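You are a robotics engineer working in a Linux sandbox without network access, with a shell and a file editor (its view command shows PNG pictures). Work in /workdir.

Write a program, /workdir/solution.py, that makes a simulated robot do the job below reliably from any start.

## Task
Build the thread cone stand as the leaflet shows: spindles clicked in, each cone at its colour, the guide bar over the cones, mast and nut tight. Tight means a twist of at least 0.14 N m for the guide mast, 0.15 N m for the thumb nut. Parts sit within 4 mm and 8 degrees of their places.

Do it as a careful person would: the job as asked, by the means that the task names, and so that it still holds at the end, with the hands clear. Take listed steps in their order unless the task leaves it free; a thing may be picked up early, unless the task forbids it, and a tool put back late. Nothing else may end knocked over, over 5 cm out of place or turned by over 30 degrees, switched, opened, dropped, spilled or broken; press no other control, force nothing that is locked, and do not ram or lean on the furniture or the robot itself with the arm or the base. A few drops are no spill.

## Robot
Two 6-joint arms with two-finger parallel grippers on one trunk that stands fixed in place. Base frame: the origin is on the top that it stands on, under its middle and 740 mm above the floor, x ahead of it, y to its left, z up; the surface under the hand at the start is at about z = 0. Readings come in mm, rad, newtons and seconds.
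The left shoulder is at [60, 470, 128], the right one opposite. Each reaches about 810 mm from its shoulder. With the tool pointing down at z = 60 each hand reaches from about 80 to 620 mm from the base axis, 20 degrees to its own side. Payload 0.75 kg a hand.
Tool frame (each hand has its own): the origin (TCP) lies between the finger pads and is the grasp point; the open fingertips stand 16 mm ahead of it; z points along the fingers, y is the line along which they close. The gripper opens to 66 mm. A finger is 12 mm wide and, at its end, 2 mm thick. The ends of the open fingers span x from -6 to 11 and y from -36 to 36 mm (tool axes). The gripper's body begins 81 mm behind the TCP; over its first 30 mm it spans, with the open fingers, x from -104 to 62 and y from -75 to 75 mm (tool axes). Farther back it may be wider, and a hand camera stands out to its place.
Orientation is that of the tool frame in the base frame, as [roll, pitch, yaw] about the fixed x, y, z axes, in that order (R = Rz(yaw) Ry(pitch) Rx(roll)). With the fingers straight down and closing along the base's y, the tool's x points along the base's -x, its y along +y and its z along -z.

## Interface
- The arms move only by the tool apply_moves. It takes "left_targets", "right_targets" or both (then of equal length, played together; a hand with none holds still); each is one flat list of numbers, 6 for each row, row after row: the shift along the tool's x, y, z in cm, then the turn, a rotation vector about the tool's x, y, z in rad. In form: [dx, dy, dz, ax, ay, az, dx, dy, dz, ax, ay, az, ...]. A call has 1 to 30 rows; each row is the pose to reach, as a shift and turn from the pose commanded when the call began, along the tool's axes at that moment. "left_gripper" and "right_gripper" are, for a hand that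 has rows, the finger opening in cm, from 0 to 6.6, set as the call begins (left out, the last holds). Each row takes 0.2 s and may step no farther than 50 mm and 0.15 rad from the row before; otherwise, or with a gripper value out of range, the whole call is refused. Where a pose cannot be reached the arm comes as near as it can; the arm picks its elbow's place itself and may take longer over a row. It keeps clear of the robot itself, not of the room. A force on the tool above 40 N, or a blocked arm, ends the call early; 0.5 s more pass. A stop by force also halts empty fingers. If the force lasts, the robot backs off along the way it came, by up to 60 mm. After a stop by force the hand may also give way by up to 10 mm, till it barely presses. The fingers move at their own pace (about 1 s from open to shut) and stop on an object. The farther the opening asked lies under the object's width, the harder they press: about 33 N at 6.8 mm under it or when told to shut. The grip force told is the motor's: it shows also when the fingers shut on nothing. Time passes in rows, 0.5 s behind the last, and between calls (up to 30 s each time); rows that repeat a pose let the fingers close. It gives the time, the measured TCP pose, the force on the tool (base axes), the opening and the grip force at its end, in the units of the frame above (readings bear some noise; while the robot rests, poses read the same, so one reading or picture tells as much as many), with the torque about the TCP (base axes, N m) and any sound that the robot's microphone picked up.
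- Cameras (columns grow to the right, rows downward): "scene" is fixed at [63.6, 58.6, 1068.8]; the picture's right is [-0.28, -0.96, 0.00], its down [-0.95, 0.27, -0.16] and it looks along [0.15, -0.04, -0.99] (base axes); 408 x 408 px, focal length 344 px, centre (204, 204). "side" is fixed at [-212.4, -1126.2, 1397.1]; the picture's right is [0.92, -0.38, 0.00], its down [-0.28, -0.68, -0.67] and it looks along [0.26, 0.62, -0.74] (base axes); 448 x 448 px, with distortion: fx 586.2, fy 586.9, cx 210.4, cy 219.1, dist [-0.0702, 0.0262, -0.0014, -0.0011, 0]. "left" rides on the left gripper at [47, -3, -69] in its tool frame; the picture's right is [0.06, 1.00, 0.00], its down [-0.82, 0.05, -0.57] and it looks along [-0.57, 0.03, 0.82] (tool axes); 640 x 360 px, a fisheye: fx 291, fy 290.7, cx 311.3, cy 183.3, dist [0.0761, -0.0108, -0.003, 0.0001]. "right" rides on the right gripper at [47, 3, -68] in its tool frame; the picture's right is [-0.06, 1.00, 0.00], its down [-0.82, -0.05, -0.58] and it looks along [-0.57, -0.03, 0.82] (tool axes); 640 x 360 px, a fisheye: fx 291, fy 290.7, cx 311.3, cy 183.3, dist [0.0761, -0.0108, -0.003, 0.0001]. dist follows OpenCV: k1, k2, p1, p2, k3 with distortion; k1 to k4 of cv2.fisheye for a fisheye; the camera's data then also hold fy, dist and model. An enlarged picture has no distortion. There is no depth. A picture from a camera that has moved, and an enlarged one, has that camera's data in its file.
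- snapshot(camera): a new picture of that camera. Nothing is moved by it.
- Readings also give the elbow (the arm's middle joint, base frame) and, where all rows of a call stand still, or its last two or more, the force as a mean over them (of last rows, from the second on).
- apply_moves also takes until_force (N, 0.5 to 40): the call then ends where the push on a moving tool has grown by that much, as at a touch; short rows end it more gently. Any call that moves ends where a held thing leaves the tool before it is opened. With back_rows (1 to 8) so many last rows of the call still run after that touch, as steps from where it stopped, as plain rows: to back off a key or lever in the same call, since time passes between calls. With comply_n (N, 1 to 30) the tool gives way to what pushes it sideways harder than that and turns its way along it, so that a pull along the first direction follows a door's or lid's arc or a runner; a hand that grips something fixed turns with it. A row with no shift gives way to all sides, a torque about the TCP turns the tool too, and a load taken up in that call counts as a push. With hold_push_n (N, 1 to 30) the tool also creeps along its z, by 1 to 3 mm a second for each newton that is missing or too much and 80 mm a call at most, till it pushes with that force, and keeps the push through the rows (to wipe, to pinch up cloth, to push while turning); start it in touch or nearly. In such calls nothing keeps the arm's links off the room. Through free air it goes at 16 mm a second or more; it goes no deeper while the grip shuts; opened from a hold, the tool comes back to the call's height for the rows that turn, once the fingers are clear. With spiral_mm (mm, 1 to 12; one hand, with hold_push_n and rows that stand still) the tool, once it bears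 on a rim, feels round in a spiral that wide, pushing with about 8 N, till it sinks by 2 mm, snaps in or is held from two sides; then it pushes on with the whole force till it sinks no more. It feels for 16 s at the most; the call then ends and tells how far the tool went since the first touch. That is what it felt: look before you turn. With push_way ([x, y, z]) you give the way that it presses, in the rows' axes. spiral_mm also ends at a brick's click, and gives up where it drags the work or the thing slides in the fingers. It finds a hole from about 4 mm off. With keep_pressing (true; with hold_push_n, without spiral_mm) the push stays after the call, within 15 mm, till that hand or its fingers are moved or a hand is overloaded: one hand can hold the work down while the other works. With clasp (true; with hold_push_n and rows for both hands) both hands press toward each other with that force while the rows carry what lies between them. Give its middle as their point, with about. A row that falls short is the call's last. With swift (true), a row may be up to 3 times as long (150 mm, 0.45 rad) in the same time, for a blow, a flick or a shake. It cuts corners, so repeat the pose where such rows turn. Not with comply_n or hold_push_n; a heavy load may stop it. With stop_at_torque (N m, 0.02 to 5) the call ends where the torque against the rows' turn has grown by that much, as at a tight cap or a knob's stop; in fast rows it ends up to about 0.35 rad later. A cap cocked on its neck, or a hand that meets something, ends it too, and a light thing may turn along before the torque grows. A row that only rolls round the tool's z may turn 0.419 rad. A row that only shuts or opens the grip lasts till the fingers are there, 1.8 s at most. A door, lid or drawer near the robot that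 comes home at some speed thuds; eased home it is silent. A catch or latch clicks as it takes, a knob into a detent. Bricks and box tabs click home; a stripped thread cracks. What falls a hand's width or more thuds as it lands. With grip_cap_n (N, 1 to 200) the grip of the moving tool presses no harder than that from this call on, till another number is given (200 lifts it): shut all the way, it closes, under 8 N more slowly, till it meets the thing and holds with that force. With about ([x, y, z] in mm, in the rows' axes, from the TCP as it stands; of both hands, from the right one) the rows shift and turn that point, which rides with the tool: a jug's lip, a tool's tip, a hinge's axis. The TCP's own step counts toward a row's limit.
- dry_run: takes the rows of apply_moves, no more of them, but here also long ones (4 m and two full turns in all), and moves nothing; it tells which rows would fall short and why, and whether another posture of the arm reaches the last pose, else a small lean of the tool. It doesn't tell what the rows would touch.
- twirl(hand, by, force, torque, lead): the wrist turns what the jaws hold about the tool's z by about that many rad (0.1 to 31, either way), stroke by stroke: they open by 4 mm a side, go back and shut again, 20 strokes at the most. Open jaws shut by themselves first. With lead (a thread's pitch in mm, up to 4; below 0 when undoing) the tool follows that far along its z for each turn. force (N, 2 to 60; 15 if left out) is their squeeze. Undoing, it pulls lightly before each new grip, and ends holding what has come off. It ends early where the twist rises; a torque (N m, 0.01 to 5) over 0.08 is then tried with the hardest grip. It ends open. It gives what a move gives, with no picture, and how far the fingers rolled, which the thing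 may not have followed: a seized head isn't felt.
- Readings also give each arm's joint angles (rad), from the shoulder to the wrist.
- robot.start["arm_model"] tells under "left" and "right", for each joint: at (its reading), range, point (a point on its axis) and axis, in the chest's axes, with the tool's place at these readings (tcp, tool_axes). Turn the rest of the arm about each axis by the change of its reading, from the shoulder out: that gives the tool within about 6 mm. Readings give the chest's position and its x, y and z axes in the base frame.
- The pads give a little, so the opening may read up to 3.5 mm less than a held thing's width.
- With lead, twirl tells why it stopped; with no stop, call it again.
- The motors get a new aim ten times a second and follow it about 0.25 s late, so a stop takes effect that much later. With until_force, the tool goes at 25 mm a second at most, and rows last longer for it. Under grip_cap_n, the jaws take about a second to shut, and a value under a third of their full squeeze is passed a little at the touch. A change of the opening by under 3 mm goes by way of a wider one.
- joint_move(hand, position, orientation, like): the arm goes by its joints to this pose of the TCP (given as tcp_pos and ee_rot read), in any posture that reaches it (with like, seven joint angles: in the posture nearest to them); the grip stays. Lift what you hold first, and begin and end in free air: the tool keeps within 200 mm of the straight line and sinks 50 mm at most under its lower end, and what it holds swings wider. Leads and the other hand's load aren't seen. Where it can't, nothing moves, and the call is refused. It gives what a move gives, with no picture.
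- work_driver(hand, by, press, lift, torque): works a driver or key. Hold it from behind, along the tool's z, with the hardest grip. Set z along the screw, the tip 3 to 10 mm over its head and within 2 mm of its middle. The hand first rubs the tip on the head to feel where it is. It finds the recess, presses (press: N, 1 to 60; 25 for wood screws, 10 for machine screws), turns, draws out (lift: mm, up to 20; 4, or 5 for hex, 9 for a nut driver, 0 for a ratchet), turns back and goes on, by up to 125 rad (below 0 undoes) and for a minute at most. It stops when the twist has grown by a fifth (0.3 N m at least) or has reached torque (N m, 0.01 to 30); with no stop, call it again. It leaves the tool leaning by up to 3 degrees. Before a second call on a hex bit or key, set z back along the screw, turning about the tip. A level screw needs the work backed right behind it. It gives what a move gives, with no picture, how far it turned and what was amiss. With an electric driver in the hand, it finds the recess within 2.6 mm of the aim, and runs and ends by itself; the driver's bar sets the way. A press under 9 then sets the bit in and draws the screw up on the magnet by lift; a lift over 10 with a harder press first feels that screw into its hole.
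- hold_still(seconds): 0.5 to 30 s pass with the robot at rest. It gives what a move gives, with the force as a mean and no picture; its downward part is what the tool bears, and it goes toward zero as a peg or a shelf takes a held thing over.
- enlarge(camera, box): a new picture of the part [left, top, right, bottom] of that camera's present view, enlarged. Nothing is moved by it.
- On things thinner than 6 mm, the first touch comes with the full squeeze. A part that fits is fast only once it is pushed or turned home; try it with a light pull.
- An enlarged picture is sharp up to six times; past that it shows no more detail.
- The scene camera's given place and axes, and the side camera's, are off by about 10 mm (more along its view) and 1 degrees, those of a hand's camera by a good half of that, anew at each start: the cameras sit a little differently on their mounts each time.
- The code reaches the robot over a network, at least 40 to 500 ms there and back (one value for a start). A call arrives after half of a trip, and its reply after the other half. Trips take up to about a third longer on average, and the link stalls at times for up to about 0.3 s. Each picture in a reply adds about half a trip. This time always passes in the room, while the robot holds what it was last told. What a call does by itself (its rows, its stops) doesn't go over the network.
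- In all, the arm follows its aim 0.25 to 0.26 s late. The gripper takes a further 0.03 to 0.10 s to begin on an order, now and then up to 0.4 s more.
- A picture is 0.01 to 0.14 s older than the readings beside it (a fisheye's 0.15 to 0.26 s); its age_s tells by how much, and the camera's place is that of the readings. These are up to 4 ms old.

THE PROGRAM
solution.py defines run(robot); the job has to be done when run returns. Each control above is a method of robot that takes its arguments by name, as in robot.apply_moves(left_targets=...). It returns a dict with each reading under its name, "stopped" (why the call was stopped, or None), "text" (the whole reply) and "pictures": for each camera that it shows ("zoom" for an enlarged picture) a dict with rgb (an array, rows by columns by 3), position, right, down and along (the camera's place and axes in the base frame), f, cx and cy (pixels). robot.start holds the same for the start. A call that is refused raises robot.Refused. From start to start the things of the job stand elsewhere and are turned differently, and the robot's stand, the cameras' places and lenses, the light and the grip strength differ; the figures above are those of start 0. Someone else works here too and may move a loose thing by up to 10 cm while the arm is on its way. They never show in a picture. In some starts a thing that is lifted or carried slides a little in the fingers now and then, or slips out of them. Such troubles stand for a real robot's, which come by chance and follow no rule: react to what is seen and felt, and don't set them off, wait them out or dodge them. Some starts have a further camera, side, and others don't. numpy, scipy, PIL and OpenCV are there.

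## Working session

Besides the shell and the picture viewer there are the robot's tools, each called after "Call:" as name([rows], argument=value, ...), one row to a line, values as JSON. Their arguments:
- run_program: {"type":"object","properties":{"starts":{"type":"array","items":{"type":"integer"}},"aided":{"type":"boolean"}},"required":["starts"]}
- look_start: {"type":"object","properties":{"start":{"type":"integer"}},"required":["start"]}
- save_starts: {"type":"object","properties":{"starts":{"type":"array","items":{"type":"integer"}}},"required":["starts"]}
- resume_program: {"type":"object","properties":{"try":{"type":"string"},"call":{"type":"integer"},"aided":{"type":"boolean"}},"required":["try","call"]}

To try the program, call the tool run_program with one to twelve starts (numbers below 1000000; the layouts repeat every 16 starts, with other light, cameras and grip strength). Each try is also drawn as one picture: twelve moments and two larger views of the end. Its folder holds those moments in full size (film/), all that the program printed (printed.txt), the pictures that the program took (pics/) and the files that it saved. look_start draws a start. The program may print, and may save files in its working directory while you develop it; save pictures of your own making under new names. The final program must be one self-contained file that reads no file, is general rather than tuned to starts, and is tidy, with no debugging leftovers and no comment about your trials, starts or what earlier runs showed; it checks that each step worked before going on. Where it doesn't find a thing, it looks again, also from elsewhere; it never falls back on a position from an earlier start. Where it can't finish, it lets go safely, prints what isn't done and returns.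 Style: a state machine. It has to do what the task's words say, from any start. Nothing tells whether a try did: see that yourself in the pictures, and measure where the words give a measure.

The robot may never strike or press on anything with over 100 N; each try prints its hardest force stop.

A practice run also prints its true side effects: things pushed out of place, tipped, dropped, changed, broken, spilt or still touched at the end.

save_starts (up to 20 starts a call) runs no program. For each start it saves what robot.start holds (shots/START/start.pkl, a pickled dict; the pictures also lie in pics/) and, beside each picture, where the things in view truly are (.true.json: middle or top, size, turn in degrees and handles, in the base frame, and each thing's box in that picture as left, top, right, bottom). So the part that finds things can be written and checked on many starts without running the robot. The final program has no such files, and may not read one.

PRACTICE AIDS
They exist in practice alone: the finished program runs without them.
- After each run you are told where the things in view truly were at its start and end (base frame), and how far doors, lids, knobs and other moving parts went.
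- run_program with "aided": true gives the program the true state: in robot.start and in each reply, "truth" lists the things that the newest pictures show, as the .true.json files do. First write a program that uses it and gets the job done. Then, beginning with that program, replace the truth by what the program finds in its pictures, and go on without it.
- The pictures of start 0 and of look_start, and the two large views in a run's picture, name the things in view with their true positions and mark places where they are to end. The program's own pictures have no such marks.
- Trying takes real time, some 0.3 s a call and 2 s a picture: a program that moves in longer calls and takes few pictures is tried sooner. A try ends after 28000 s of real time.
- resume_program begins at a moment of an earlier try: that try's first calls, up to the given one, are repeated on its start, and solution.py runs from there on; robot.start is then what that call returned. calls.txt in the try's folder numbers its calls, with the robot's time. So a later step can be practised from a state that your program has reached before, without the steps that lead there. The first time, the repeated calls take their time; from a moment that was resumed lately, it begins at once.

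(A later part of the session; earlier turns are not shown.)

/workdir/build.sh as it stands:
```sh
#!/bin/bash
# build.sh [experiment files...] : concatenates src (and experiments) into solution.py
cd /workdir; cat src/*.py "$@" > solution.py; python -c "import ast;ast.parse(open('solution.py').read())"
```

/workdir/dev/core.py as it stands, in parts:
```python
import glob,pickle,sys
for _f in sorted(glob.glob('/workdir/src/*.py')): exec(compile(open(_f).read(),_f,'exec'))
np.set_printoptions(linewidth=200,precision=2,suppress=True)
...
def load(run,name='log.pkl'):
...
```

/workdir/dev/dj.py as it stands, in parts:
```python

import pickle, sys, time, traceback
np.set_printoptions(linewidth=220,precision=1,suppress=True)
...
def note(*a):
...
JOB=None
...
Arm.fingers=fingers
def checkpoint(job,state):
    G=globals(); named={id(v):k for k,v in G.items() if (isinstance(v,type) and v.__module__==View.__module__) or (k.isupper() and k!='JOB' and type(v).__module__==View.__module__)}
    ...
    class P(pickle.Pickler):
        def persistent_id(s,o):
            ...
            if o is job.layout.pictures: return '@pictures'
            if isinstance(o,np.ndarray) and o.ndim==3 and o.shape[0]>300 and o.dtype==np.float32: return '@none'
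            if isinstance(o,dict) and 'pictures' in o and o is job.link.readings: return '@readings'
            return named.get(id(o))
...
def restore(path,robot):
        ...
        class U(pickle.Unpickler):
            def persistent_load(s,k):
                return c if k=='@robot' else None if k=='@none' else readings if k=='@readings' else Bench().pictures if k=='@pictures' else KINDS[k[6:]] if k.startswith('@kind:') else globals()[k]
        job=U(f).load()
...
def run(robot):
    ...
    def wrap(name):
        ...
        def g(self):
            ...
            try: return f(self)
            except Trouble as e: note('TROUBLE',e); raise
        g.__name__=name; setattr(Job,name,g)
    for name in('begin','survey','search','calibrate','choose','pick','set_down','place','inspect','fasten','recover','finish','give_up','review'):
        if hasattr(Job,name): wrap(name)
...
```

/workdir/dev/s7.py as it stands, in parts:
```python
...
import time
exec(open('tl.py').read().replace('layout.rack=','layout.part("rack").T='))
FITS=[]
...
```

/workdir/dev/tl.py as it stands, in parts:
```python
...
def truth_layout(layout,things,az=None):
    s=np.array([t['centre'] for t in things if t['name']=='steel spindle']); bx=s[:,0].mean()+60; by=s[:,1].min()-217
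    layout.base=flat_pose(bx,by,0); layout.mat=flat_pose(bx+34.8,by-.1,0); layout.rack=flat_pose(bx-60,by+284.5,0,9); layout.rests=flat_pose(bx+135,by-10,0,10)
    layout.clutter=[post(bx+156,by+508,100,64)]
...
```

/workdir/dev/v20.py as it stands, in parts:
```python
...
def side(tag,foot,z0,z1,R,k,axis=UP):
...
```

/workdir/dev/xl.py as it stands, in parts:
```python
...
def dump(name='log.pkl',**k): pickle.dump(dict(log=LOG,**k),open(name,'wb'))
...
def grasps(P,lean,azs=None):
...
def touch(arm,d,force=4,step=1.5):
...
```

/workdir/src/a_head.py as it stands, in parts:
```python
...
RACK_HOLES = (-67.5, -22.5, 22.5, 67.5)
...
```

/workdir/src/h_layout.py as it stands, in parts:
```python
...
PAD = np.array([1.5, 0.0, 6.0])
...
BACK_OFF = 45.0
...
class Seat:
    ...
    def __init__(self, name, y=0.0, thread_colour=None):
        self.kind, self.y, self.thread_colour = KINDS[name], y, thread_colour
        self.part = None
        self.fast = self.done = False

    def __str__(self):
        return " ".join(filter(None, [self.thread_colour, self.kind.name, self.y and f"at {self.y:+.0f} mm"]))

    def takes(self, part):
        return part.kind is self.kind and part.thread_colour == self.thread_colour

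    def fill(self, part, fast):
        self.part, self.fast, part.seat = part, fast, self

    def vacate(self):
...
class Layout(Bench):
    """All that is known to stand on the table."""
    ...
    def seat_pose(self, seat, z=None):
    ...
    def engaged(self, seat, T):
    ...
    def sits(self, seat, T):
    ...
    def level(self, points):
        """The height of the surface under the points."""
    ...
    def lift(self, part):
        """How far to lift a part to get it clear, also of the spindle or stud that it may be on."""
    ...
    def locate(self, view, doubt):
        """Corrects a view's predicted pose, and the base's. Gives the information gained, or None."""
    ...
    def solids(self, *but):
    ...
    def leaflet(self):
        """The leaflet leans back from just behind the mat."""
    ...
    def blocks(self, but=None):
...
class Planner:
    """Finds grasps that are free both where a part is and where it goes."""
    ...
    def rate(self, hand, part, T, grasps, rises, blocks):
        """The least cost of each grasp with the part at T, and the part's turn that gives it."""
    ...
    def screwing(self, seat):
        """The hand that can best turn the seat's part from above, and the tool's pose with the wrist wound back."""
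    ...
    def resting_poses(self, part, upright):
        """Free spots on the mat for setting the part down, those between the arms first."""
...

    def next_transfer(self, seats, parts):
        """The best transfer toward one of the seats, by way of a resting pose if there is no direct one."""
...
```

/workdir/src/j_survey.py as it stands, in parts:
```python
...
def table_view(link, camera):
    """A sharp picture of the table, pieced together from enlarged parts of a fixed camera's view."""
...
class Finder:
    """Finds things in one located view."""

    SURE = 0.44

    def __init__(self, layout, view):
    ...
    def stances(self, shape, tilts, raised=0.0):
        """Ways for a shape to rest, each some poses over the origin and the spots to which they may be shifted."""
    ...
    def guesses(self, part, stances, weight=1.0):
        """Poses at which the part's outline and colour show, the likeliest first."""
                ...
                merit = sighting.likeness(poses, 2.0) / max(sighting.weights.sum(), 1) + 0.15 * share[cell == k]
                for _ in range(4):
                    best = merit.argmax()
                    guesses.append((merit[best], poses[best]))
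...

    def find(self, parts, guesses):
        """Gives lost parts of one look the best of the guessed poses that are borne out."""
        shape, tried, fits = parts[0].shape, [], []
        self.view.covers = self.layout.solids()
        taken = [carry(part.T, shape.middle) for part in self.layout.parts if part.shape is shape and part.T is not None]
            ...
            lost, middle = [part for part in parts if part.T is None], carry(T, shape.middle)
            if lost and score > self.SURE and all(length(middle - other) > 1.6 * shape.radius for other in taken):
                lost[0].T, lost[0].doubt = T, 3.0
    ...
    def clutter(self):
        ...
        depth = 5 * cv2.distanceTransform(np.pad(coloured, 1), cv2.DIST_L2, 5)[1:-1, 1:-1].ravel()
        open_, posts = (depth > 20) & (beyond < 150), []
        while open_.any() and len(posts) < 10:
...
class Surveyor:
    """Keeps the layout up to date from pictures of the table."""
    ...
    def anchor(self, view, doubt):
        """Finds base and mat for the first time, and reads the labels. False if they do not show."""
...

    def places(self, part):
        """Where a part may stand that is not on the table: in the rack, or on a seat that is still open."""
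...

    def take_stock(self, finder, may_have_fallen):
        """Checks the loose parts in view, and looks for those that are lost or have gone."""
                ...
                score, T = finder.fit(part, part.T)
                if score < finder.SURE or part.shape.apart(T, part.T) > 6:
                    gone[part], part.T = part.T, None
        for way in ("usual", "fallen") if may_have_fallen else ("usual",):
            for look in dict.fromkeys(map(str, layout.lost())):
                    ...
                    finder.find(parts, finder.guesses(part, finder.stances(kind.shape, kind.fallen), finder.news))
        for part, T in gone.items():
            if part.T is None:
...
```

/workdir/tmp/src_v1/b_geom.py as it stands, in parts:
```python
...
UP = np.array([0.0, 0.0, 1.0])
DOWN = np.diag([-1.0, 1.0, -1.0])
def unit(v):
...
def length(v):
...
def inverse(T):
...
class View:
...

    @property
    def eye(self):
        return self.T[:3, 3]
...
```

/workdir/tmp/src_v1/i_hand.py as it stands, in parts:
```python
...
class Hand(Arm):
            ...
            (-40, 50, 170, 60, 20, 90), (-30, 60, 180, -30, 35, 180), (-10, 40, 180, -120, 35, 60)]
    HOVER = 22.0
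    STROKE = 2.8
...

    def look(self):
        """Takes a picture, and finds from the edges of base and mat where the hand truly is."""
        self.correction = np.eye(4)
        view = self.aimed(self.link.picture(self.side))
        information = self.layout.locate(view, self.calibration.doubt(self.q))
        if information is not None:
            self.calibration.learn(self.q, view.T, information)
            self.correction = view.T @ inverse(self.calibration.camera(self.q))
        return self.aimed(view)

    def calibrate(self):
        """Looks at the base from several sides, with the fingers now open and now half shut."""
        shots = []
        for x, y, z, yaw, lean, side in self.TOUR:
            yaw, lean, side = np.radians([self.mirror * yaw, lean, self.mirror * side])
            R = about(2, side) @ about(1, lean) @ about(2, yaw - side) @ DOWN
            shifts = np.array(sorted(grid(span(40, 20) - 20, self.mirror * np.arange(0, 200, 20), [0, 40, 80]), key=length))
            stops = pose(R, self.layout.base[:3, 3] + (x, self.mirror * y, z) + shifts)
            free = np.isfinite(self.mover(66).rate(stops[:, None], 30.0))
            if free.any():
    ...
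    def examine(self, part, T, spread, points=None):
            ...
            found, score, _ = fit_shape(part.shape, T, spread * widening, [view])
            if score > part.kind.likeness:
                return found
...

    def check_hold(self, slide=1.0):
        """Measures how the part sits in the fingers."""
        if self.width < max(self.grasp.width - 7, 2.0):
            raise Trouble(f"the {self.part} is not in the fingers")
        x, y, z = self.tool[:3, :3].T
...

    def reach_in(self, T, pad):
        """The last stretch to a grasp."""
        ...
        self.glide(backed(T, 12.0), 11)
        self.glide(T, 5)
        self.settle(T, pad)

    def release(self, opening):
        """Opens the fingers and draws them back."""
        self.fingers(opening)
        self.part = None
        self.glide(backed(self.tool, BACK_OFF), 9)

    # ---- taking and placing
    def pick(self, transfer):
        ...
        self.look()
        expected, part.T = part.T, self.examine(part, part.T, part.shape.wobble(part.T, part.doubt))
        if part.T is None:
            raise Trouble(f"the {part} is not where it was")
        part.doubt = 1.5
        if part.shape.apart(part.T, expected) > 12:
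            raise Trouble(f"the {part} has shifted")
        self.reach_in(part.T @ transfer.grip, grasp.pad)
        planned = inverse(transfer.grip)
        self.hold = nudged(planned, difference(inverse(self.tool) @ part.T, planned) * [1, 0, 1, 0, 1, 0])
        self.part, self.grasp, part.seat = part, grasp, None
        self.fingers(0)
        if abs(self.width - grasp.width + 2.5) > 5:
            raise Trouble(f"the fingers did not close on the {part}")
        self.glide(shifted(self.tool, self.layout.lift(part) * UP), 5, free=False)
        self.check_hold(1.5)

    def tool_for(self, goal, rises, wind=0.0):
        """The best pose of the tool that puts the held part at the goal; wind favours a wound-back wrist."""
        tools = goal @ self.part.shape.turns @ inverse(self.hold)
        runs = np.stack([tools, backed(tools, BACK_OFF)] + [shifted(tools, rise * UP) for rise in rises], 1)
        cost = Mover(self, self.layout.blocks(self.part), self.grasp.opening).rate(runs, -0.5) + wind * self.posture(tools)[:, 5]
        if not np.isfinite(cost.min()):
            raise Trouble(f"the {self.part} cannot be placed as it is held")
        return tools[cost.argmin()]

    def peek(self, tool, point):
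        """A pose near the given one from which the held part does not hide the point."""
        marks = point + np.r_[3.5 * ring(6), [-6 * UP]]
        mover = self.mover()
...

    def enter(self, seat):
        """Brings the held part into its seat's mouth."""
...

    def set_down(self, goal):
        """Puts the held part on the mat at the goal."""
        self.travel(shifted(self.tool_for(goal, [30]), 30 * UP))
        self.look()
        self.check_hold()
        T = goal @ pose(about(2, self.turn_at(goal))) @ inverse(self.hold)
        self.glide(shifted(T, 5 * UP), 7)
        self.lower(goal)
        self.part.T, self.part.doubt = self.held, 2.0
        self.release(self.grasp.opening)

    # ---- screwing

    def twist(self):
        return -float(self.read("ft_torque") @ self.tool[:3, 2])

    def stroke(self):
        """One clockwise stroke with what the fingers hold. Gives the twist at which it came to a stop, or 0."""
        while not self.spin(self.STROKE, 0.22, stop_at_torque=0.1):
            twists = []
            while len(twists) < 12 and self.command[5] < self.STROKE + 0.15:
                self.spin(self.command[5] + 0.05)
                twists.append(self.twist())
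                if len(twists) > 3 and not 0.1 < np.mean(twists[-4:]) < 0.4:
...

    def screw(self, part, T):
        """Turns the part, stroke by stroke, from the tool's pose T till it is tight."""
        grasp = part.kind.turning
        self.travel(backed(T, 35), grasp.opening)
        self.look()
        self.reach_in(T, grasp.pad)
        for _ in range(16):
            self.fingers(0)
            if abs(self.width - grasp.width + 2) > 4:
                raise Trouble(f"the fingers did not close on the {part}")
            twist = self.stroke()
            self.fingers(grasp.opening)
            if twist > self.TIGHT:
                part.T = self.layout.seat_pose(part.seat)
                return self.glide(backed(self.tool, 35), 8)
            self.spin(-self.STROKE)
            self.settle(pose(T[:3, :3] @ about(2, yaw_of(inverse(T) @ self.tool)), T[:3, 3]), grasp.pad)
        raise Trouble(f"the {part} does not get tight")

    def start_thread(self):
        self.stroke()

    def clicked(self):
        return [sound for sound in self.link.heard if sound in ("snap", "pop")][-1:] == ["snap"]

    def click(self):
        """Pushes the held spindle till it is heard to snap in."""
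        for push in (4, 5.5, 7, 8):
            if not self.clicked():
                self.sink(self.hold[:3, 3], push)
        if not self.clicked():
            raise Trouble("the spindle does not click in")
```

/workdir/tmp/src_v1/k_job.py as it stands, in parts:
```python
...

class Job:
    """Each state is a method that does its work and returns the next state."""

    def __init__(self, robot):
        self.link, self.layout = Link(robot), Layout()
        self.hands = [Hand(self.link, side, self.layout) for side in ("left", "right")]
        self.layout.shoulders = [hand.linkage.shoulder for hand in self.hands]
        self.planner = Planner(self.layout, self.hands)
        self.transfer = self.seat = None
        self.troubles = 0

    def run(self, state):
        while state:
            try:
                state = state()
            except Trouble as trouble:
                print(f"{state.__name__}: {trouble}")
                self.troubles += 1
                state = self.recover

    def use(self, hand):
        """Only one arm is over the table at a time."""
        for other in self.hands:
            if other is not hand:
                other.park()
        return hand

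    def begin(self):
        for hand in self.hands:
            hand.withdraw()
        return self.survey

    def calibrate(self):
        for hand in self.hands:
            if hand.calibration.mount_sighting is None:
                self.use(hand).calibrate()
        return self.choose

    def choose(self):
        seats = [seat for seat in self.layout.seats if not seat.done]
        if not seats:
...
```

View /workdir/tmp/c23.png

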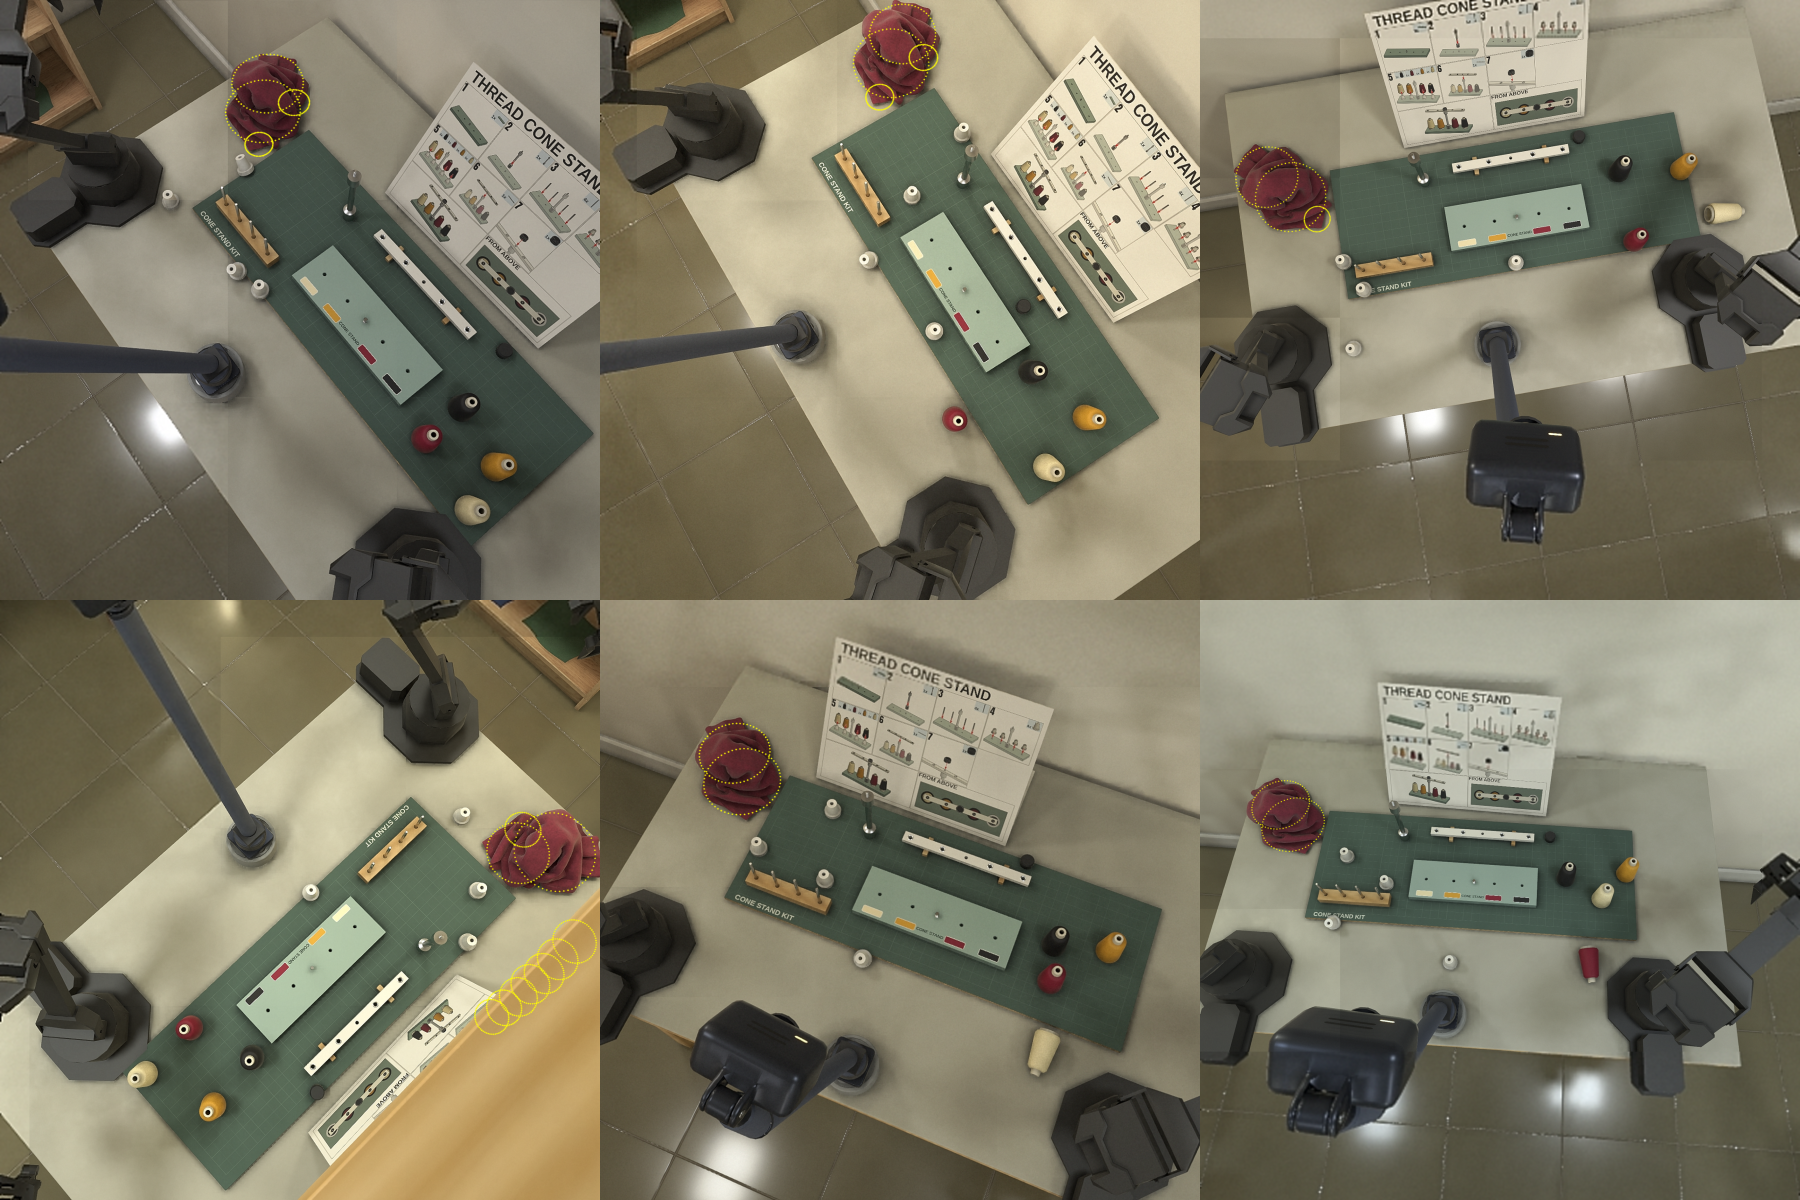

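```bash
cd /workdir; cat > tmp/ed.py <<'E'
def sub(f,a,b,cnt=1):
    f='/workdir/src/'+f if '/' not in f else f
    s=open(f).read(); assert s.count(a)>=1,(f,a); open(f,'w').write(s.replace(a,b) if cnt==0 else s.replace(a,b,cnt))
def between(f,a,b,new):
    f='/workdir/src/'+f if '/' not in f else f
    s=open(f).read(); i=s.index(a); j=s.index(b,i) if b else len(s); open(f,'w').write(s[:i]+new+s[j:])
A,B,C,D,E,F,G,H,I,J,K='a_head.py b_geom.py c_arm.py d_locate.py e_fingers.py f_room.py g_shapes.py h_layout.py i_hand.py j_survey.py k_job.py'.split()
E
cd tmp; python - <<'EOF'
from ed import *
sub(J,'(depth > 20) & (beyond < 150)','(depth > 31) & (beyond < 150)')
sub(J,'def find(self, parts, guesses):','def find(self, parts, guesses, least=SURE):')
sub(J,'score > self.SURE and all','score > least and all')
sub(J,'''        shape, tried, fits = parts[0].shape, [], []
        self.view.covers''','''        shape, tried, fits = parts[0].shape, [], []
        self.view.covers''')
between(J,'        for way in ("usual", "fallen") if','        for part, T in gone.items():','''        for parts in self.wanted():
            finder.find(parts, self.places(parts), finder.EXPECTED)
            if any(part.T is None for part in parts):
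                kind = parts[0].kind
                finder.find(parts, finder.guesses(parts[0], finder.stances(kind.shape, kind.usual, kind.raised)))
        for parts in self.wanted() if may_have_fallen else ():
            kind = parts[0].kind
            finder.find(parts, finder.guesses(parts[0], finder.stances(kind.shape, kind.fallen), finder.news))
''')
between(J,'    def places(self, part):','    def take_stock','''    def wanted(self):
        """The lost parts, in groups that look alike."""
        lost = self.layout.lost()
        return [[part for part in lost if str(part) == look] for look in dict.fromkeys(map(str, lost))]

    def places(self, parts):
        """Where parts may stand that are not on the table: in the rack or, once handled, on an open seat."""
        layout, kind, rack = self.layout, parts[0].kind, self.layout.part("rack").T
        places = [rack @ pose(p=(0, y, 4)) for y in RACK_HOLES] if kind.name == "spindle" and rack is not None else []
        seats = [seat for seat in layout.seats if seat.kind is kind and not seat.part and any(part.failures for part in parts)]
        return places + [layout.seat_pose(seat, kind.rest + kind.thread) for seat in seats]

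''')
sub(J,'    SURE = 0.44\n','    SURE, EXPECTED = 0.45, 0.37\n')
sub(J,'if score < finder.SURE or part.shape','if score < finder.EXPECTED or part.shape')

# ---- hand
between(I,'    def look(self):','    def calibrate','''    def look(self):
        """Takes a picture, and finds from the edges of base and mat where the hand truly is."""
        self.correction = np.eye(4)
        view = self.aimed(self.link.picture(self.side))
        information = self.layout.locate(view, self.calibration.doubt(self.q))
        if information is not None:
            self.calibration.learn(self.q, view.T, information)
            self.correction = view.T @ inverse(self.calibration.camera(self.q))
        return self.aimed(view)

    def lookouts(self):
        """Postures high over this arm's half of the table, from which the camera sees all of it."""
        shoulder, postures = self.linkage.shoulder, []
        for azimuth, out, lean in self.LOOKOUTS:
            facing = about(2, np.radians(-self.mirror * azimuth))
            postures.append(self.posture(pose(facing @ about(1, np.radians(lean)) @ DOWN, shoulder + facing @ (out, 0, 125))))
        return postures

''')
sub(I,'''    HOVER = 22.0''','''    LOOKOUTS = [(65, 330, 15), (90, 260, 20), (45, 230, 30), (42, 380, 10), (10, 260, 20)]
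    HOVER = 22.0''')
sub(I,'            if score > part.kind.likeness:','            if score > 0.4:')
between(I,'    @property\n    def held','    def check_hold','''    def viewpoints(self, part):
        """Free poses of the tool from which a part shows well, each from another side."""
        middle, covers = carry(part.T, part.shape.middle), self.covers(part)
        tools = np.array([backed(pose(about(2, yaw) @ DOWN @ about(1, -lean), middle), part.shape.height / 2 + distance)
                          for yaw, lean, distance in grid(np.arange(12) * np.pi / 6, (0.0, 0.5), (50, 100))])
        costs, points, chosen = self.mover(66).rate(tools[:, None], 15.0), carry(part.T, part.shape.body), []
        for k in np.nonzero(np.isfinite(costs))[0]:
            self.lens.T, self.lens.hand, self.lens.covers = tools[k] @ self.calibration.mount(), (tools[k], 66), covers
            costs[k] += 60 * self.lens.hidden(points).mean() + 0.1 * length(self.lens.eye - middle)
        for k in np.argsort(costs)[:np.isfinite(costs).sum()]:
            if all(length(difference(tools[k], other)[3:]) > 0.8 for other in chosen):
                chosen.append(tools[k])
        return chosen

    def observe(self, part, spread):
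        """The pose of a part that is about where it is believed: seen from here, or else from elsewhere."""
        near = length(self.tool[:3, 3] - carry(part.T, part.shape.middle)) < part.shape.height + 80
        for T in [None] * int(near) + self.viewpoints(part)[:2]:
            if T is not None:
                self.travel(T, 66)
            self.look()
            found = self.examine(part, part.T, spread)
            if found is not None:
                return found
        return None

    @property
    def held(self):
        return self.tool @ self.hold

    @property
    def holds_something(self):
        return self.part is not None and self.width > 2.0

''')
sub(I,'''        if self.width < max(self.grasp.width - 7, 2.0):
            raise Trouble(f"the {self.part} is not in the fingers")''','''        if not self.holds_something:
            raise Trouble(f"the {self.part} has slipped out of the fingers")''')
sub(I,'def reach_in(self, T, pad):','def reach_in(self, T, pad, tolerance=0.8):')
sub(I,'''        self.glide(T, 5)
        self.settle(T, pad)
''','''        self.glide(T, 5)
        self.settle(T, pad, tolerance)

    def ease_to(self, T):
        """Glides to a pose nearby, unless the way there is tighter than where the hand is."""
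        mover, path = self.mover(), self.line(T, 6)
        if self.linkage.slack(path).min() > 0 and mover.clearance(path).min() > min(mover.clearance(self.q) - 2, 5):
            self.glide(T, 6, free=False)
''')
sub(I,'''        self.part = None
        self.glide(backed(self.tool, BACK_OFF), 9)
''','''        self.part = None
        self.glide(backed(self.tool, BACK_OFF), 9)

    def back_off(self):
        """Gets clear of whatever the fingers may touch."""
        self.part = None
        if self.width < 60:
            self.fingers(self.width + 16)
        if self.tool[2, 3] < 260:
            self.ease_to(backed(self.tool, BACK_OFF))
''')
between(I,'        expected, part.T = part.T, self.examine','    def tool_for','''        expected, part.T = part.T, self.examine(part, part.T, part.shape.wobble(part.T, part.doubt))
        if part.T is None:
            self.layout.misled.append((part.kind, expected))
            raise Trouble(f"the {part} is not where it was")
        part.doubt = 1.5
        if part.shape.apart(part.T, expected) > 12:
            raise Trouble(f"the {part} has shifted")
        self.reach_in(part.T @ transfer.grip, grasp.pad)
        self.shut(part, grasp)
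        planned = inverse(transfer.grip)
        self.hold = nudged(planned, difference(inverse(self.tool) @ part.T, planned) * [1, 0, 1, 0, 1, 0])
        self.part, self.grasp = part, grasp
        self.glide(shifted(self.tool, self.layout.lift(part) * UP), 5, free=False)
        self.check_hold(1.5)

    def shut(self, part, grasp):
        self.fingers(0)
        if abs(self.width - grasp.width + 2.2) > 4.5 or self.width < 2:
            raise Trouble(f"the fingers did not close on the {part}")

    def regain(self):
        """After a mishap: lifts the held part clear, and finds how it now sits in the fingers."""
        if self.mover().clearance(self.q) < 20:
            self.ease_to(shifted(self.tool, 25 * UP))
        self.look()
        self.check_hold(3.0)

''')
between(I,'''        for _ in range(4):
            if self.sink(self.hold''','    def enter','''        stuck = False
        for _ in range(6):
            pressed, stuck = stuck, self.sink(self.hold[:3, 3], 6.0 if stuck else 3.5) < 1.5
            if stuck and (pressed or (self.held - goal)[2, 3] < 2.5):
                break

''')
between(I,'    def set_down(self, goal):','    # ---- screwing','''    def set_down(self, goal):
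        """Puts the held part on the mat at the goal."""
        self.travel(shifted(self.tool_for(goal, [30]), 30 * UP))
        self.look()
        self.check_hold()
        T = goal @ pose(about(2, self.turn_at(goal))) @ inverse(self.hold)
        self.glide(shifted(T, 5 * UP), 7)
        self.lower(goal)
        self.part.T, self.part.doubt = self.held, 2.0
        self.release(self.grasp.opening)

    def lay_down(self):
        """Lowers whatever is held till it touches, and lets go of it."""
        pad = self.grasp.pad
        while carry(self.tool, pad)[2] > self.layout.level(self.tool[:3, 3]) + 14 and self.holds_something:
            before = self.tool[2, 3]
            self.glide(shifted(self.tool, -7 * UP), 4, free=False)
            if before - self.tool[2, 3] < 3.5 and self.sink(pad, 5.0) < 1.5:
                break
        self.part.T = None
        self.back_off()

''')
between(I,'    def screw(self, part, T):','    def clicked','''    def screw(self, part, T):
        """Turns the part, stroke by stroke, from the tool's pose T till it is tight."""
        grasp = part.kind.turning
        self.travel(backed(T, 35), grasp.opening)
        self.look()
        self.reach_in(T, grasp.pad)
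        for _ in range(12):
            self.shut(part, grasp)
            twist = self.stroke()
            self.fingers(grasp.opening)
            if twist > self.TIGHT:
                return self.glide(backed(self.tool, 35), 8)
            if part.kind.guide:
                self.glide(backed(self.tool, 10), 5)
            self.spin(-self.STROKE)
            T = pose(T[:3, :3] @ about(2, yaw_of(inverse(T) @ self.tool)), T[:3, 3])
            if part.kind.guide:
                self.glide(T, 4)
            self.settle(T, grasp.pad, 1.3)
        raise Trouble(f"the {part} does not get tight")

    def swing(self, bar, goal):
        """Turns the bar about the mast to the goal, with the fingers as a loose fork."""
        forks = np.array([pose(p=(0, y, 0)) @ turn_ @ bar.kind.grasps[0].T for y in (-84, 84) for turn_ in BAR.turns])
        tools = blend(bar.T, goal, np.linspace(0, 1, 8)) @ forks[:, None]
        costs = Mover(self, self.layout.blocks(bar), 44).rate(np.concatenate([backed(tools[:, :1], 35), tools], 1))
        if not np.isfinite(costs.min()):
            raise Trouble(f"the {self.side} hand cannot turn the bar")
        tools = tools[costs.argmin()]
        self.travel(backed(tools[0], 35), 44)
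        self.look()
        self.reach_in(tools[0], PAD, 2.0)
        self.fingers(2 * BAR.half[0] + 1)
        self.follow(self.posture(tools), free=False)
        self.settle(tools[-1], PAD)
        bar.T = goal
        self.release(36)

''')

between(K,'class Job:',None,'''class Job:
    """Each state is a method that does its work and returns the next state."""

    PATIENCE = 40

    def __init__(self, robot):
        self.link, self.layout = Link(robot), Layout()
        self.hands = [Hand(self.link, side, self.layout) for side in ("left", "right")]
        self.layout.shoulders = [hand.linkage.shoulder for hand in self.hands]
        self.planner, self.surveyor = Planner(self.layout, self.hands), Surveyor(self.layout)
        self.hand, self.seat, self.transfer = self.hands[0], None, None
        self.troubles = self.searches = 0

    def run(self, state):
        while state:
            try:
                state = state()
            except (Trouble, ArithmeticError, IndexError, ValueError, cv2.error) as trouble:
                print(f"{state.__name__}: {trouble}")
                self.troubles += 1
                state = self.recover if self.troubles < self.PATIENCE else self.give_up

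    def use(self, hand):
        """Only one arm is over the table at a time."""
        if hand is not self.hand:
            self.hand.park()
        self.hand = hand
        return hand

    def begin(self):
        for hand in self.hands:
            self.hand = hand
            hand.withdraw()
        return self.survey

    def survey(self):
        """Looks over the table with the fixed cameras."""
        for hand in self.hands:
            hand.park()
        self.transfer = None
        for camera in ("scene", "side"):
            if camera in self.link.robot.start["pictures"] and (camera == "scene" or self.layout.lost()):
                self.surveyor.survey(camera, table_view(self.link, camera))
        return self.search if self.layout.base is None else self.calibrate

    def calibrate(self):
        for k, hand in enumerate(self.hands):
            if hand.calibration.mount_sighting is None:
                self.use(hand).calibrate()
                self.layout.shoulders[k] = hand.linkage.shoulder + hand.calibration.theta[10:13]
        return self.search if self.layout.lost() and not self.searches else self.choose

    def search(self):
        """Looks for what is lost with the hands' cameras."""
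        self.searches += 1
        for hand in self.hands:
            for q in hand.lookouts():
                if self.layout.base is None:
                    self.use(hand).go(q, 66)
                    if self.surveyor.anchor(hand.aimed(self.link.picture(hand.side)), hand.calibration.doubt(hand.q)):
                        return self.survey
                elif self.layout.lost():
                    self.use(hand).go(q, 66)
                    self.surveyor.take_stock(Finder(self.layout, hand.look()), self.troubles > 0)
        return self.give_up if self.layout.base is None else self.choose

    def choose(self):
        """Decides on the next step of the leaflet."""
        layout, self.transfer = self.layout, None
        seats = [seat for seat in layout.seats if not seat.done]
        if not seats:
            return self.review
        self.seat = seats[0]
        seats = [seat for seat in seats if seat.kind is self.seat.kind]
        loose = [part for part in layout.parts if part.T is not None and not part.seat and any(seat.takes(part) for seat in seats)]
        if self.seat.kind.thread and loose and layout.engaged(self.seat, loose[0].T):
            self.seat.fill(loose[0], False)
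        for seat in seats:
            if seat.part:
                self.seat = seat
                return self.inspect
        if not loose:
            if self.searches > 5:
                return self.give_up
            self.searches += 1
            return self.survey if self.searches % 2 else self.search
        self.transfer = self.planner.next_transfer(seats, loose)
        return self.pick

    def pick(self):
        self.use(self.transfer.hand).pick(self.transfer)
        return self.place if self.transfer.seat else self.set_down

    def set_down(self):
        self.hand.set_down(self.transfer.goal)
        return self.choose

    def place(self):
        hand, seat = self.hand, self.transfer.seat
        self.link.heard.clear()
        hand.enter(seat)
        if seat.kind.name == "nut":
            hand.stroke()
        else:
            hand.lower(self.layout.seat_pose(seat, seat.kind.rest + seat.kind.thread))
        if seat.kind.name == "spindle":
            hand.click()
        return self.let_go

    def let_go(self):
        hand, self.seat = self.hand, self.transfer.seat
        hand.part.T = hand.held
        self.seat.fill(hand.part, False)
        hand.release(hand.grasp.opening)
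        self.seat.fast = hand.clicked() if self.seat.kind.name == "spindle" else not self.seat.kind.thread
        return self.inspect

    def inspect(self):
        """Checks the part on the seat; one that sits wrong is loose again."""
        layout, seat, part = self.layout, self.seat, self.seat.part
        part.T = self.hand.observe(part, part.shape.wobble(part.T, 1.5))
        if seat.fast and layout.sits(seat, part.T):
            seat.done, self.searches = True, min(self.searches, 1)
            part.T = layout.seat_pose(seat) @ pose(about(2, yaw_of(inverse(layout.base) @ part.T)))
            return self.choose
        if seat.kind.thread and layout.engaged(seat, part.T):
            return self.straighten if seat.kind.guide else self.fasten
        seat.vacate()
        raise Trouble(f"the {part} does not sit right")

    def straighten(self):
        """Brings the bar into line over the cones, where it is not."""
        layout, bar, nut = self.layout, self.layout.part("bar"), self.layout.seats[-1]
        for _ in range(3):
            found = self.hand.observe(bar, freedom(bar.T, bar.T[:3, 3], 0.5 * np.eye(3), np.diag([0.004, 0.01, 0.1])))
            if found is None:
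                raise Trouble("the bar does not show on the mast")
            askew = np.arctan(np.tan(yaw_of(inverse(layout.base) @ found)))
            bar.T = layout.seat_pose(bar.seat) @ pose(about(2, askew))
            if abs(askew) < (0.03 if nut.done else 0.02):
                return self.finish if nut.done else self.fasten
            nut.fast = nut.done = False
            self.hand.swing(bar, layout.seat_pose(bar.seat))
        raise Trouble("the bar does not stay in line")

    def fasten(self):
        seat = self.seat
        hand, T = self.planner.screwing(seat)
        self.use(hand).screw(seat.part, T)
        seat.part.T, seat.fast = self.layout.seat_pose(seat), True
        return self.inspect

    def review(self):
        return self.straighten

    def recover(self):
        """After any trouble: saves a part that is still held; else gets clear and looks anew."""
        hand, transfer = self.hand, self.transfer
        if hand.holds_something:
            transfer.troubles += 1
            if transfer.seat and self.layout.engaged(transfer.seat, hand.held):
                return self.let_go
            return self.carry_on if transfer.troubles < 5 else self.put_away
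        if transfer:
            transfer.part.failures += 1
        if hand.part:
            hand.part.T = None
        hand.back_off()
        return self.survey

    def carry_on(self):
        self.hand.regain()
        return self.place if self.transfer.seat else self.set_down

    def put_away(self):
        """Sets down a part that does not get to its goal, to take it anew."""
        hand, part = self.hand, self.hand.part
        part.failures += 1
        spot = self.planner.refuge(hand) if self.transfer.troubles < 8 else None
        if spot is not None and self.transfer.troubles < 6:
            hand.set_down(spot)
            return self.survey
        if spot is not None:
            hand.travel(shifted(hand.tool_for(spot, [60]), 60 * UP))
        hand.lay_down()
        return self.survey

    def give_up(self):
        hand = self.hand
        if self.troubles < self.PATIENCE + 2:
            hand.lay_down() if hand.holds_something else hand.back_off()
        return self.finish

    def finish(self):
        if self.troubles < self.PATIENCE + 4:
            self.hand.park()
        missing = [str(seat) for seat in self.layout.seats if not seat.done] if self.layout.seats else ["all (no base found)"]
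        print("Not done: " + ", ".join(missing) if missing else "The stand is built.")
        return None


def run(robot):
    job = Job(robot)
    job.run(job.begin)
''')
sub(K,'''    def review(self):
        return self.straighten

''','')
sub(K,'return self.review','return self.straighten')
sub(H,'''    def next_transfer(self''','''    def refuge(self, hand):
        """A resting pose at which the hand can leave what it holds, or None."""
        part = hand.part
        for upright in (True, False) if part.kind.name != "spindle" else (False,):
            for T in self.resting_poses(part, upright):
                if np.isfinite(hand.tools_for(T, [30, 60])[1].min()):
                    return T
        return None

    def next_transfer(self''')
between(I,'    def tool_for(self','    def peek','''    def tools_for(self, goal, rises):
        """The poses of the tool that put the held part at the goal, and their costs."""
        tools = goal @ self.part.shape.turns @ inverse(self.hold)
        runs = np.stack([tools, backed(tools, BACK_OFF)] + [shifted(tools, rise * UP) for rise in rises], 1)
        return tools, Mover(self, self.layout.blocks(self.part), self.grasp.opening).rate(runs, -0.5)

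    def tool_for(self, goal, rises, wind=0.0):
        """The best of those poses; wind favours a wound-back wrist."""
        tools, costs = self.tools_for(goal, rises)
        if not np.isfinite(costs.min()):
            raise Trouble(f"the {self.part} cannot be placed as it is held")
        return tools[(costs + wind * self.posture(tools)[:, 5]).argmin()]

''')
# dev harness
d='/workdir/dev/dj.py'
sub(d,"('begin','survey','search','calibrate','choose','pick','set_down','place','inspect','fasten','recover','finish','give_up','review')","('begin','survey','search','calibrate','choose','pick','set_down','place','let_go','inspect','straighten','fasten','recover','carry_on','put_away','finish','give_up')")
sub(d,"            except Trouble as e: note('TROUBLE',e); raise\n","            except Trouble as e: note('TROUBLE',e); raise\n            except Exception as e: note('ERROR',traceback.format_exc()); raise\n")
sub(d,"            if isinstance(o,np.ndarray) and o.ndim==3 and o.shape[0]>300 and o.dtype==np.float32: return '@none'\n","            if any(o is h.lens.rgb for h in job.hands): return '@none'\n            for c,b in job.surveyor.backgrounds.items():\n                if o is b:\n                    f=os.path.abspath(f'bg_{c}.pkl')\n                    if not os.path.exists(f): pickle.dump([x.astype(np.float16) for x in b],open(f,'wb'))\n                    return '@bg:'+c\n")
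sub(d,"return c if k=='@robot' else","return tuple(x.astype(np.float32) for x in pickle.load(open(os.path.dirname(path)+f'/bg_{k[4:]}.pkl','rb'))) if k.startswith('@bg:') else c if k=='@robot' else")
sub(d,'import pickle, sys, time, traceback','import os, pickle, sys, time, traceback')
sub(d,"def checkpoint(job,state):",'''_take=Surveyor.take_stock
def take_stock(self,finder,*a):
    L=self.layout; before={p:p.T for p in L.parts}; t=time.process_time(); _take(self,finder,*a); n=JOB.link.robot.n
    note('  stock %.0fs'%(time.process_time()-t),'lost',*map(str,L.lost()),'|',*[f"{p}:{p.T[:3,3]},{np.degrees(tilt_of(p.T)):.0f}".replace('  ',' ') for p in L.parts if p.T is not None and (before[p] is None or p.shape.apart(before[p],p.T)>5)])
    im=np.ascontiguousarray(finder.view.rgb[:,:,::-1].clip(0,255).astype(np.uint8)); cv2.imwrite(f'table_{n}.jpg',im,[cv2.IMWRITE_JPEG_QUALITY,97])
    pickle.dump({k:x for k,x in finder.view.__dict__.items() if k in('size','focal','centre','fisheye','told','T','hand')},open(f'table_{n}.pkl','wb'))
    for s,T in L.solids():
        for u in finder.view.project(carry(T,Sighting(s,T,finder.view,True).points)): cv2.circle(im,tuple(np.clip(u,-9,5000).round().astype(int).tolist()),0,(255,0,255),-1)
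    cv2.imwrite(f'stock_{n}.jpg',im)
Surveyor.take_stock=take_stock
_ffit=Finder.fit
def ffit(self,part,T):
    r=_ffit(self,part,T)
    if r[0]>.3 and JOB.troubles: note('    try',part,'%.2f'%r[0],r[1][:3,3],'%.0f'%np.degrees(tilt_of(r[1])))
    return r
Finder.fit=ffit
def checkpoint(job,state):''')
EOF
cd /workdir; ./build.sh dev/dj.py; python -m pyflakes solution.py 2>/dev/null | head; cat dev/p1.py | head -30
```

```text
from core import *
import time
exec(open('/workdir/dev/tl.py').read())
import json
class Fake:
    Refused=Exception
    def __init__(s,n): s.start=pickle.load(open(f'/workdir/shots/{n}/start.pkl','rb'))
def setq(a,q):
    a.newest=(a.link.readings,np.array(q,float))
for n in map(int,sys.argv[1:]):
    r=Fake(n); link=Link(r); hands=[Arm(link,s) for s in ('left','right')]
    L=Layout(); L.shoulders=[h.linkage.shoulder for h in hands]; miss=truth_layout(L,json.load(open(f'/workdir/shots/{n}/pics/000_scene.true.json'))['things'],az=n)
    P=Planner(L,hands); t0=time.time(); out=[]
    for h,sg in zip(hands,(1,-1)): setq(h,[sg*.86,-.5,1.92,0,1.74,0])
    for it in range(40):
        todo=[s for s in L.seats if not s.done]
        if not todo: break
        seats=[s for s in todo if s.kind is todo[0].kind]; parts=[p for p in L.parts if p.kind is todo[0].kind and not p.seat and p.T is not None]
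        try: t=P.next_transfer(seats,parts)
        except Trouble as e: out.append(f'!!{e}'); todo[0].done=True; continue
        h=t.hand; G=t.part.T@t.grip; note=''
        try:
            q=h.posture(backed(G,45)); way=Mover(h,L.blocks(),t.grasp.opening).route(q); note+=str(len(way))
        except Trouble as e: note+='!'
        goal=L.seat_pose(t.seat,t.part.kind.entry+22) if t.seat else shifted(t.goal,25*UP)
        lift=70 if t.part.kind.name=='spindle' else 30
        setq(h,h.posture(shifted(G,lift*UP))); hold=inverse(t.grip)
        m=Mover(h,L.blocks(t.part),t.grasp.width,placed(hold,t.part.shape.balls()))
        tools=goal@t.part.shape.turns@t.grip
        drop=t.part.kind.entry+22-t.part.kind.rest if t.seat else 25
```

```bash
cd /workdir/tmp; python - <<'EOF'
from ed import *
sub(K,'return self.search if self.layout.lost() and not self.searches else self.choose','return self.search if self.layout.lost() else self.choose')
sub(K,'''        self.searches += 1
        for hand in self.hands:
            for q''','''        for hand in self.hands:
            for q''')
sub(K,'''            if self.searches > 5:
                return self.give_up
            self.searches += 1
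            return self.survey if self.searches % 2 else self.search
''','''            raise Trouble(f"no part for the {self.seat} is to be found")
''')
sub(K,'''        self.troubles = self.searches = 0''','''        self.troubles = self.in_a_row = 0''')
sub(K,'''                self.troubles += 1
                state = self.recover if self.troubles < self.PATIENCE else self.give_up''','''                self.troubles += 1
                self.in_a_row += 1
                state = self.recover if self.in_a_row < self.PATIENCE else self.give_up''')
sub(K,'    PATIENCE = 40','    PATIENCE = 16')
sub(K,'seat.done, self.searches = True, min(self.searches, 1)','seat.done, self.in_a_row = True, self.in_a_row * (seat.kind.name == "nut")')
sub(K,'if self.troubles < self.PATIENCE + 2','if self.in_a_row < self.PATIENCE + 2')
sub(K,'if self.troubles < self.PATIENCE + 4','if self.in_a_row < self.PATIENCE + 4')
sub(K,'''            raise Trouble(f"no part for the {self.seat} is to be found")
''','''            self.in_a_row += 4
            raise Trouble(f"no part for the {self.seat} is to be found")
''')
sub(I,'''        """Free poses of the tool from which a part shows well, each from another side."""
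        middle, covers = carry(part.T, part.shape.middle), self.covers(part)
''','''        """Yields None if the hand is near the part, then free poses from which it shows well, from two sides."""
        middle, covers = carry(part.T, part.shape.middle), self.covers(part)
        if length(self.tool[:3, 3] - middle) < part.shape.height + 80:
            yield None
''')
sub(I,'''            if all(length(difference(tools[k], other)[3:]) > 0.8 for other in chosen):
                chosen.append(tools[k])
        return chosen
''','''            if len(chosen) < 2 and all(length(difference(tools[k], other)[3:]) > 0.8 for other in chosen):
                chosen.append(tools[k])
                yield tools[k]
''')
sub(I,'''        near = length(self.tool[:3, 3] - carry(part.T, part.shape.middle)) < part.shape.height + 80
        for T in [None] * int(near) + self.viewpoints(part)[:2]:
''','''        for T in self.viewpoints(part):
''')
EOF
cd /workdir; ./build.sh dev/dj.py; cd dev; cat > p3.py <<'E'
from core import *
exec(open('/workdir/dev/tl.py').read().replace('layout.rack=','layout.part("rack").T='))
import json,time
class Fake:
    Refused=Exception
    def __init__(s,n): s.start=pickle.load(open(f'/workdir/shots/{n}/start.pkl','rb'))
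job=Job(Fake(4)); L=job.layout; truth_layout(L,json.load(open(f'/workdir/shots/4/pics/000_scene.true.json'))['things'])
im=np.zeros((700,1400,3),np.uint8)
for h in job.hands:
    for q in h.lookouts():
        v=h.lens; v.T=h.calibration.camera(q); v.hand=(h.tool_at(q),66); v.covers=[]
        P=grid(np.arange(-20,600,10),np.arange(-620,600,10),[9]); ok=v.inside(v.project(P))&~v.hidden(P)&(unit(P-v.eye)@v.T[:3,2]>.5)&(length(P-v.eye)<450)
        print(q,h.linkage.slack(q).round(2),h.mover(66).clearance(q).round(0),v.eye,ok.sum())
        for p in P[ok]: im[int(650-p[0])-5:int(650-p[0])+5,int(700-p[1])-5:int(700-p[1])+5]+=40
    for s in L.seats[:1]+L.seats[-4:]:
        p=L.part(s.kind.name); p.T=L.seat_pose(s); t=time.time(); print(s,[None if T is None else T[:3,3].round() for T in h.viewpoints(p)],round(time.time()-t,2))
cv2.rectangle(im,(700-400,650-500),(700+400,650-200),(0,255,0)); cv2.imwrite('../tmp/a.png',im[::2,::2])
E
OMP_NUM_THREADS=1 timeout 200 python p3.py
```

```text
[-1.13  0.08  1.42  0.    1.91  0.  ] 0.29 60.0 [185.86 194.99 330.04] 1606
[-1.57 -0.1   1.65  0.    1.95  0.  ] 0.25 15.0 [ 57.84 230.75 332.15] 1320
[-0.79 -0.1   1.7   0.    2.07  0.  ] 0.13 60.0 [216.36 310.58 334.55] 1829
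[-0.73  0.2   1.25 -0.    1.88 -0.  ] 0.32 60.0 [315.56 236.99 327.34] 1657
[-0.17 -0.1   1.65 -0.    1.95  0.  ] 0.25 60.0 [295.24 426.33 332.15] 1551
mast [array([288., 115., 226.]), array([256.,  60., 226.])] 0.04
cream cone at +118 mm [array([320., 178., 165.]), array([320., 178., 165.])] 0.06
black cone at -118 mm [array([282., -36., 154.]), array([320.,  10., 198.])] 0.02
bar [array([307.,  83., 227.]), array([294.,  60., 227.])] 0.07
nut [array([306.,  84., 243.]), array([292.,  60., 243.])] 0.05
[ 1.13  0.08  1.42 -0.    1.91  0.  ] 0.29 60.0 [ 184.83 -194.54  331.19] 1597
[ 1.57 -0.1   1.65 -0.    1.95 -0.  ] 0.25 15.0 [  56.72 -230.68  333.29] 1314
[ 0.79 -0.1   1.7  -0.    2.07  0.  ] 0.13 60.0 [ 215.76 -309.6   335.67] 1835
[0.73 0.2  1.25 0.   1.88 0.  ] 0.32 60.0 [ 314.71 -236.24  328.49] 1647
[ 0.17 -0.1   1.65  0.    1.95 -0.  ] 0.25 60.0 [ 295.11 -425.21  333.29] 1598
mast [array([265.,  28., 226.]), array([352.,   5., 226.])] 0.02
cream cone at +118 mm [array([320., 110., 198.])] 0.01
black cone at -118 mm [array([298., -96., 154.]), array([276., -58., 154.])] 0.05
bar [array([307.,  37., 227.]), array([333.,  37., 227.])] 0.02
nut [array([306.,  36., 243.])] 0.02
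```

View /workdir/tmp/a.png

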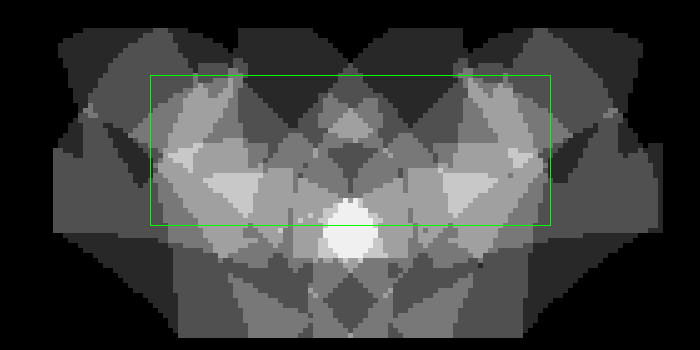

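```bash
cd /workdir; sed -i 's/(90, 260, 20)/(85, 225, 20)/' src/i_hand.py; ./build.sh dev/dj.py
```

```text
(no output)
```

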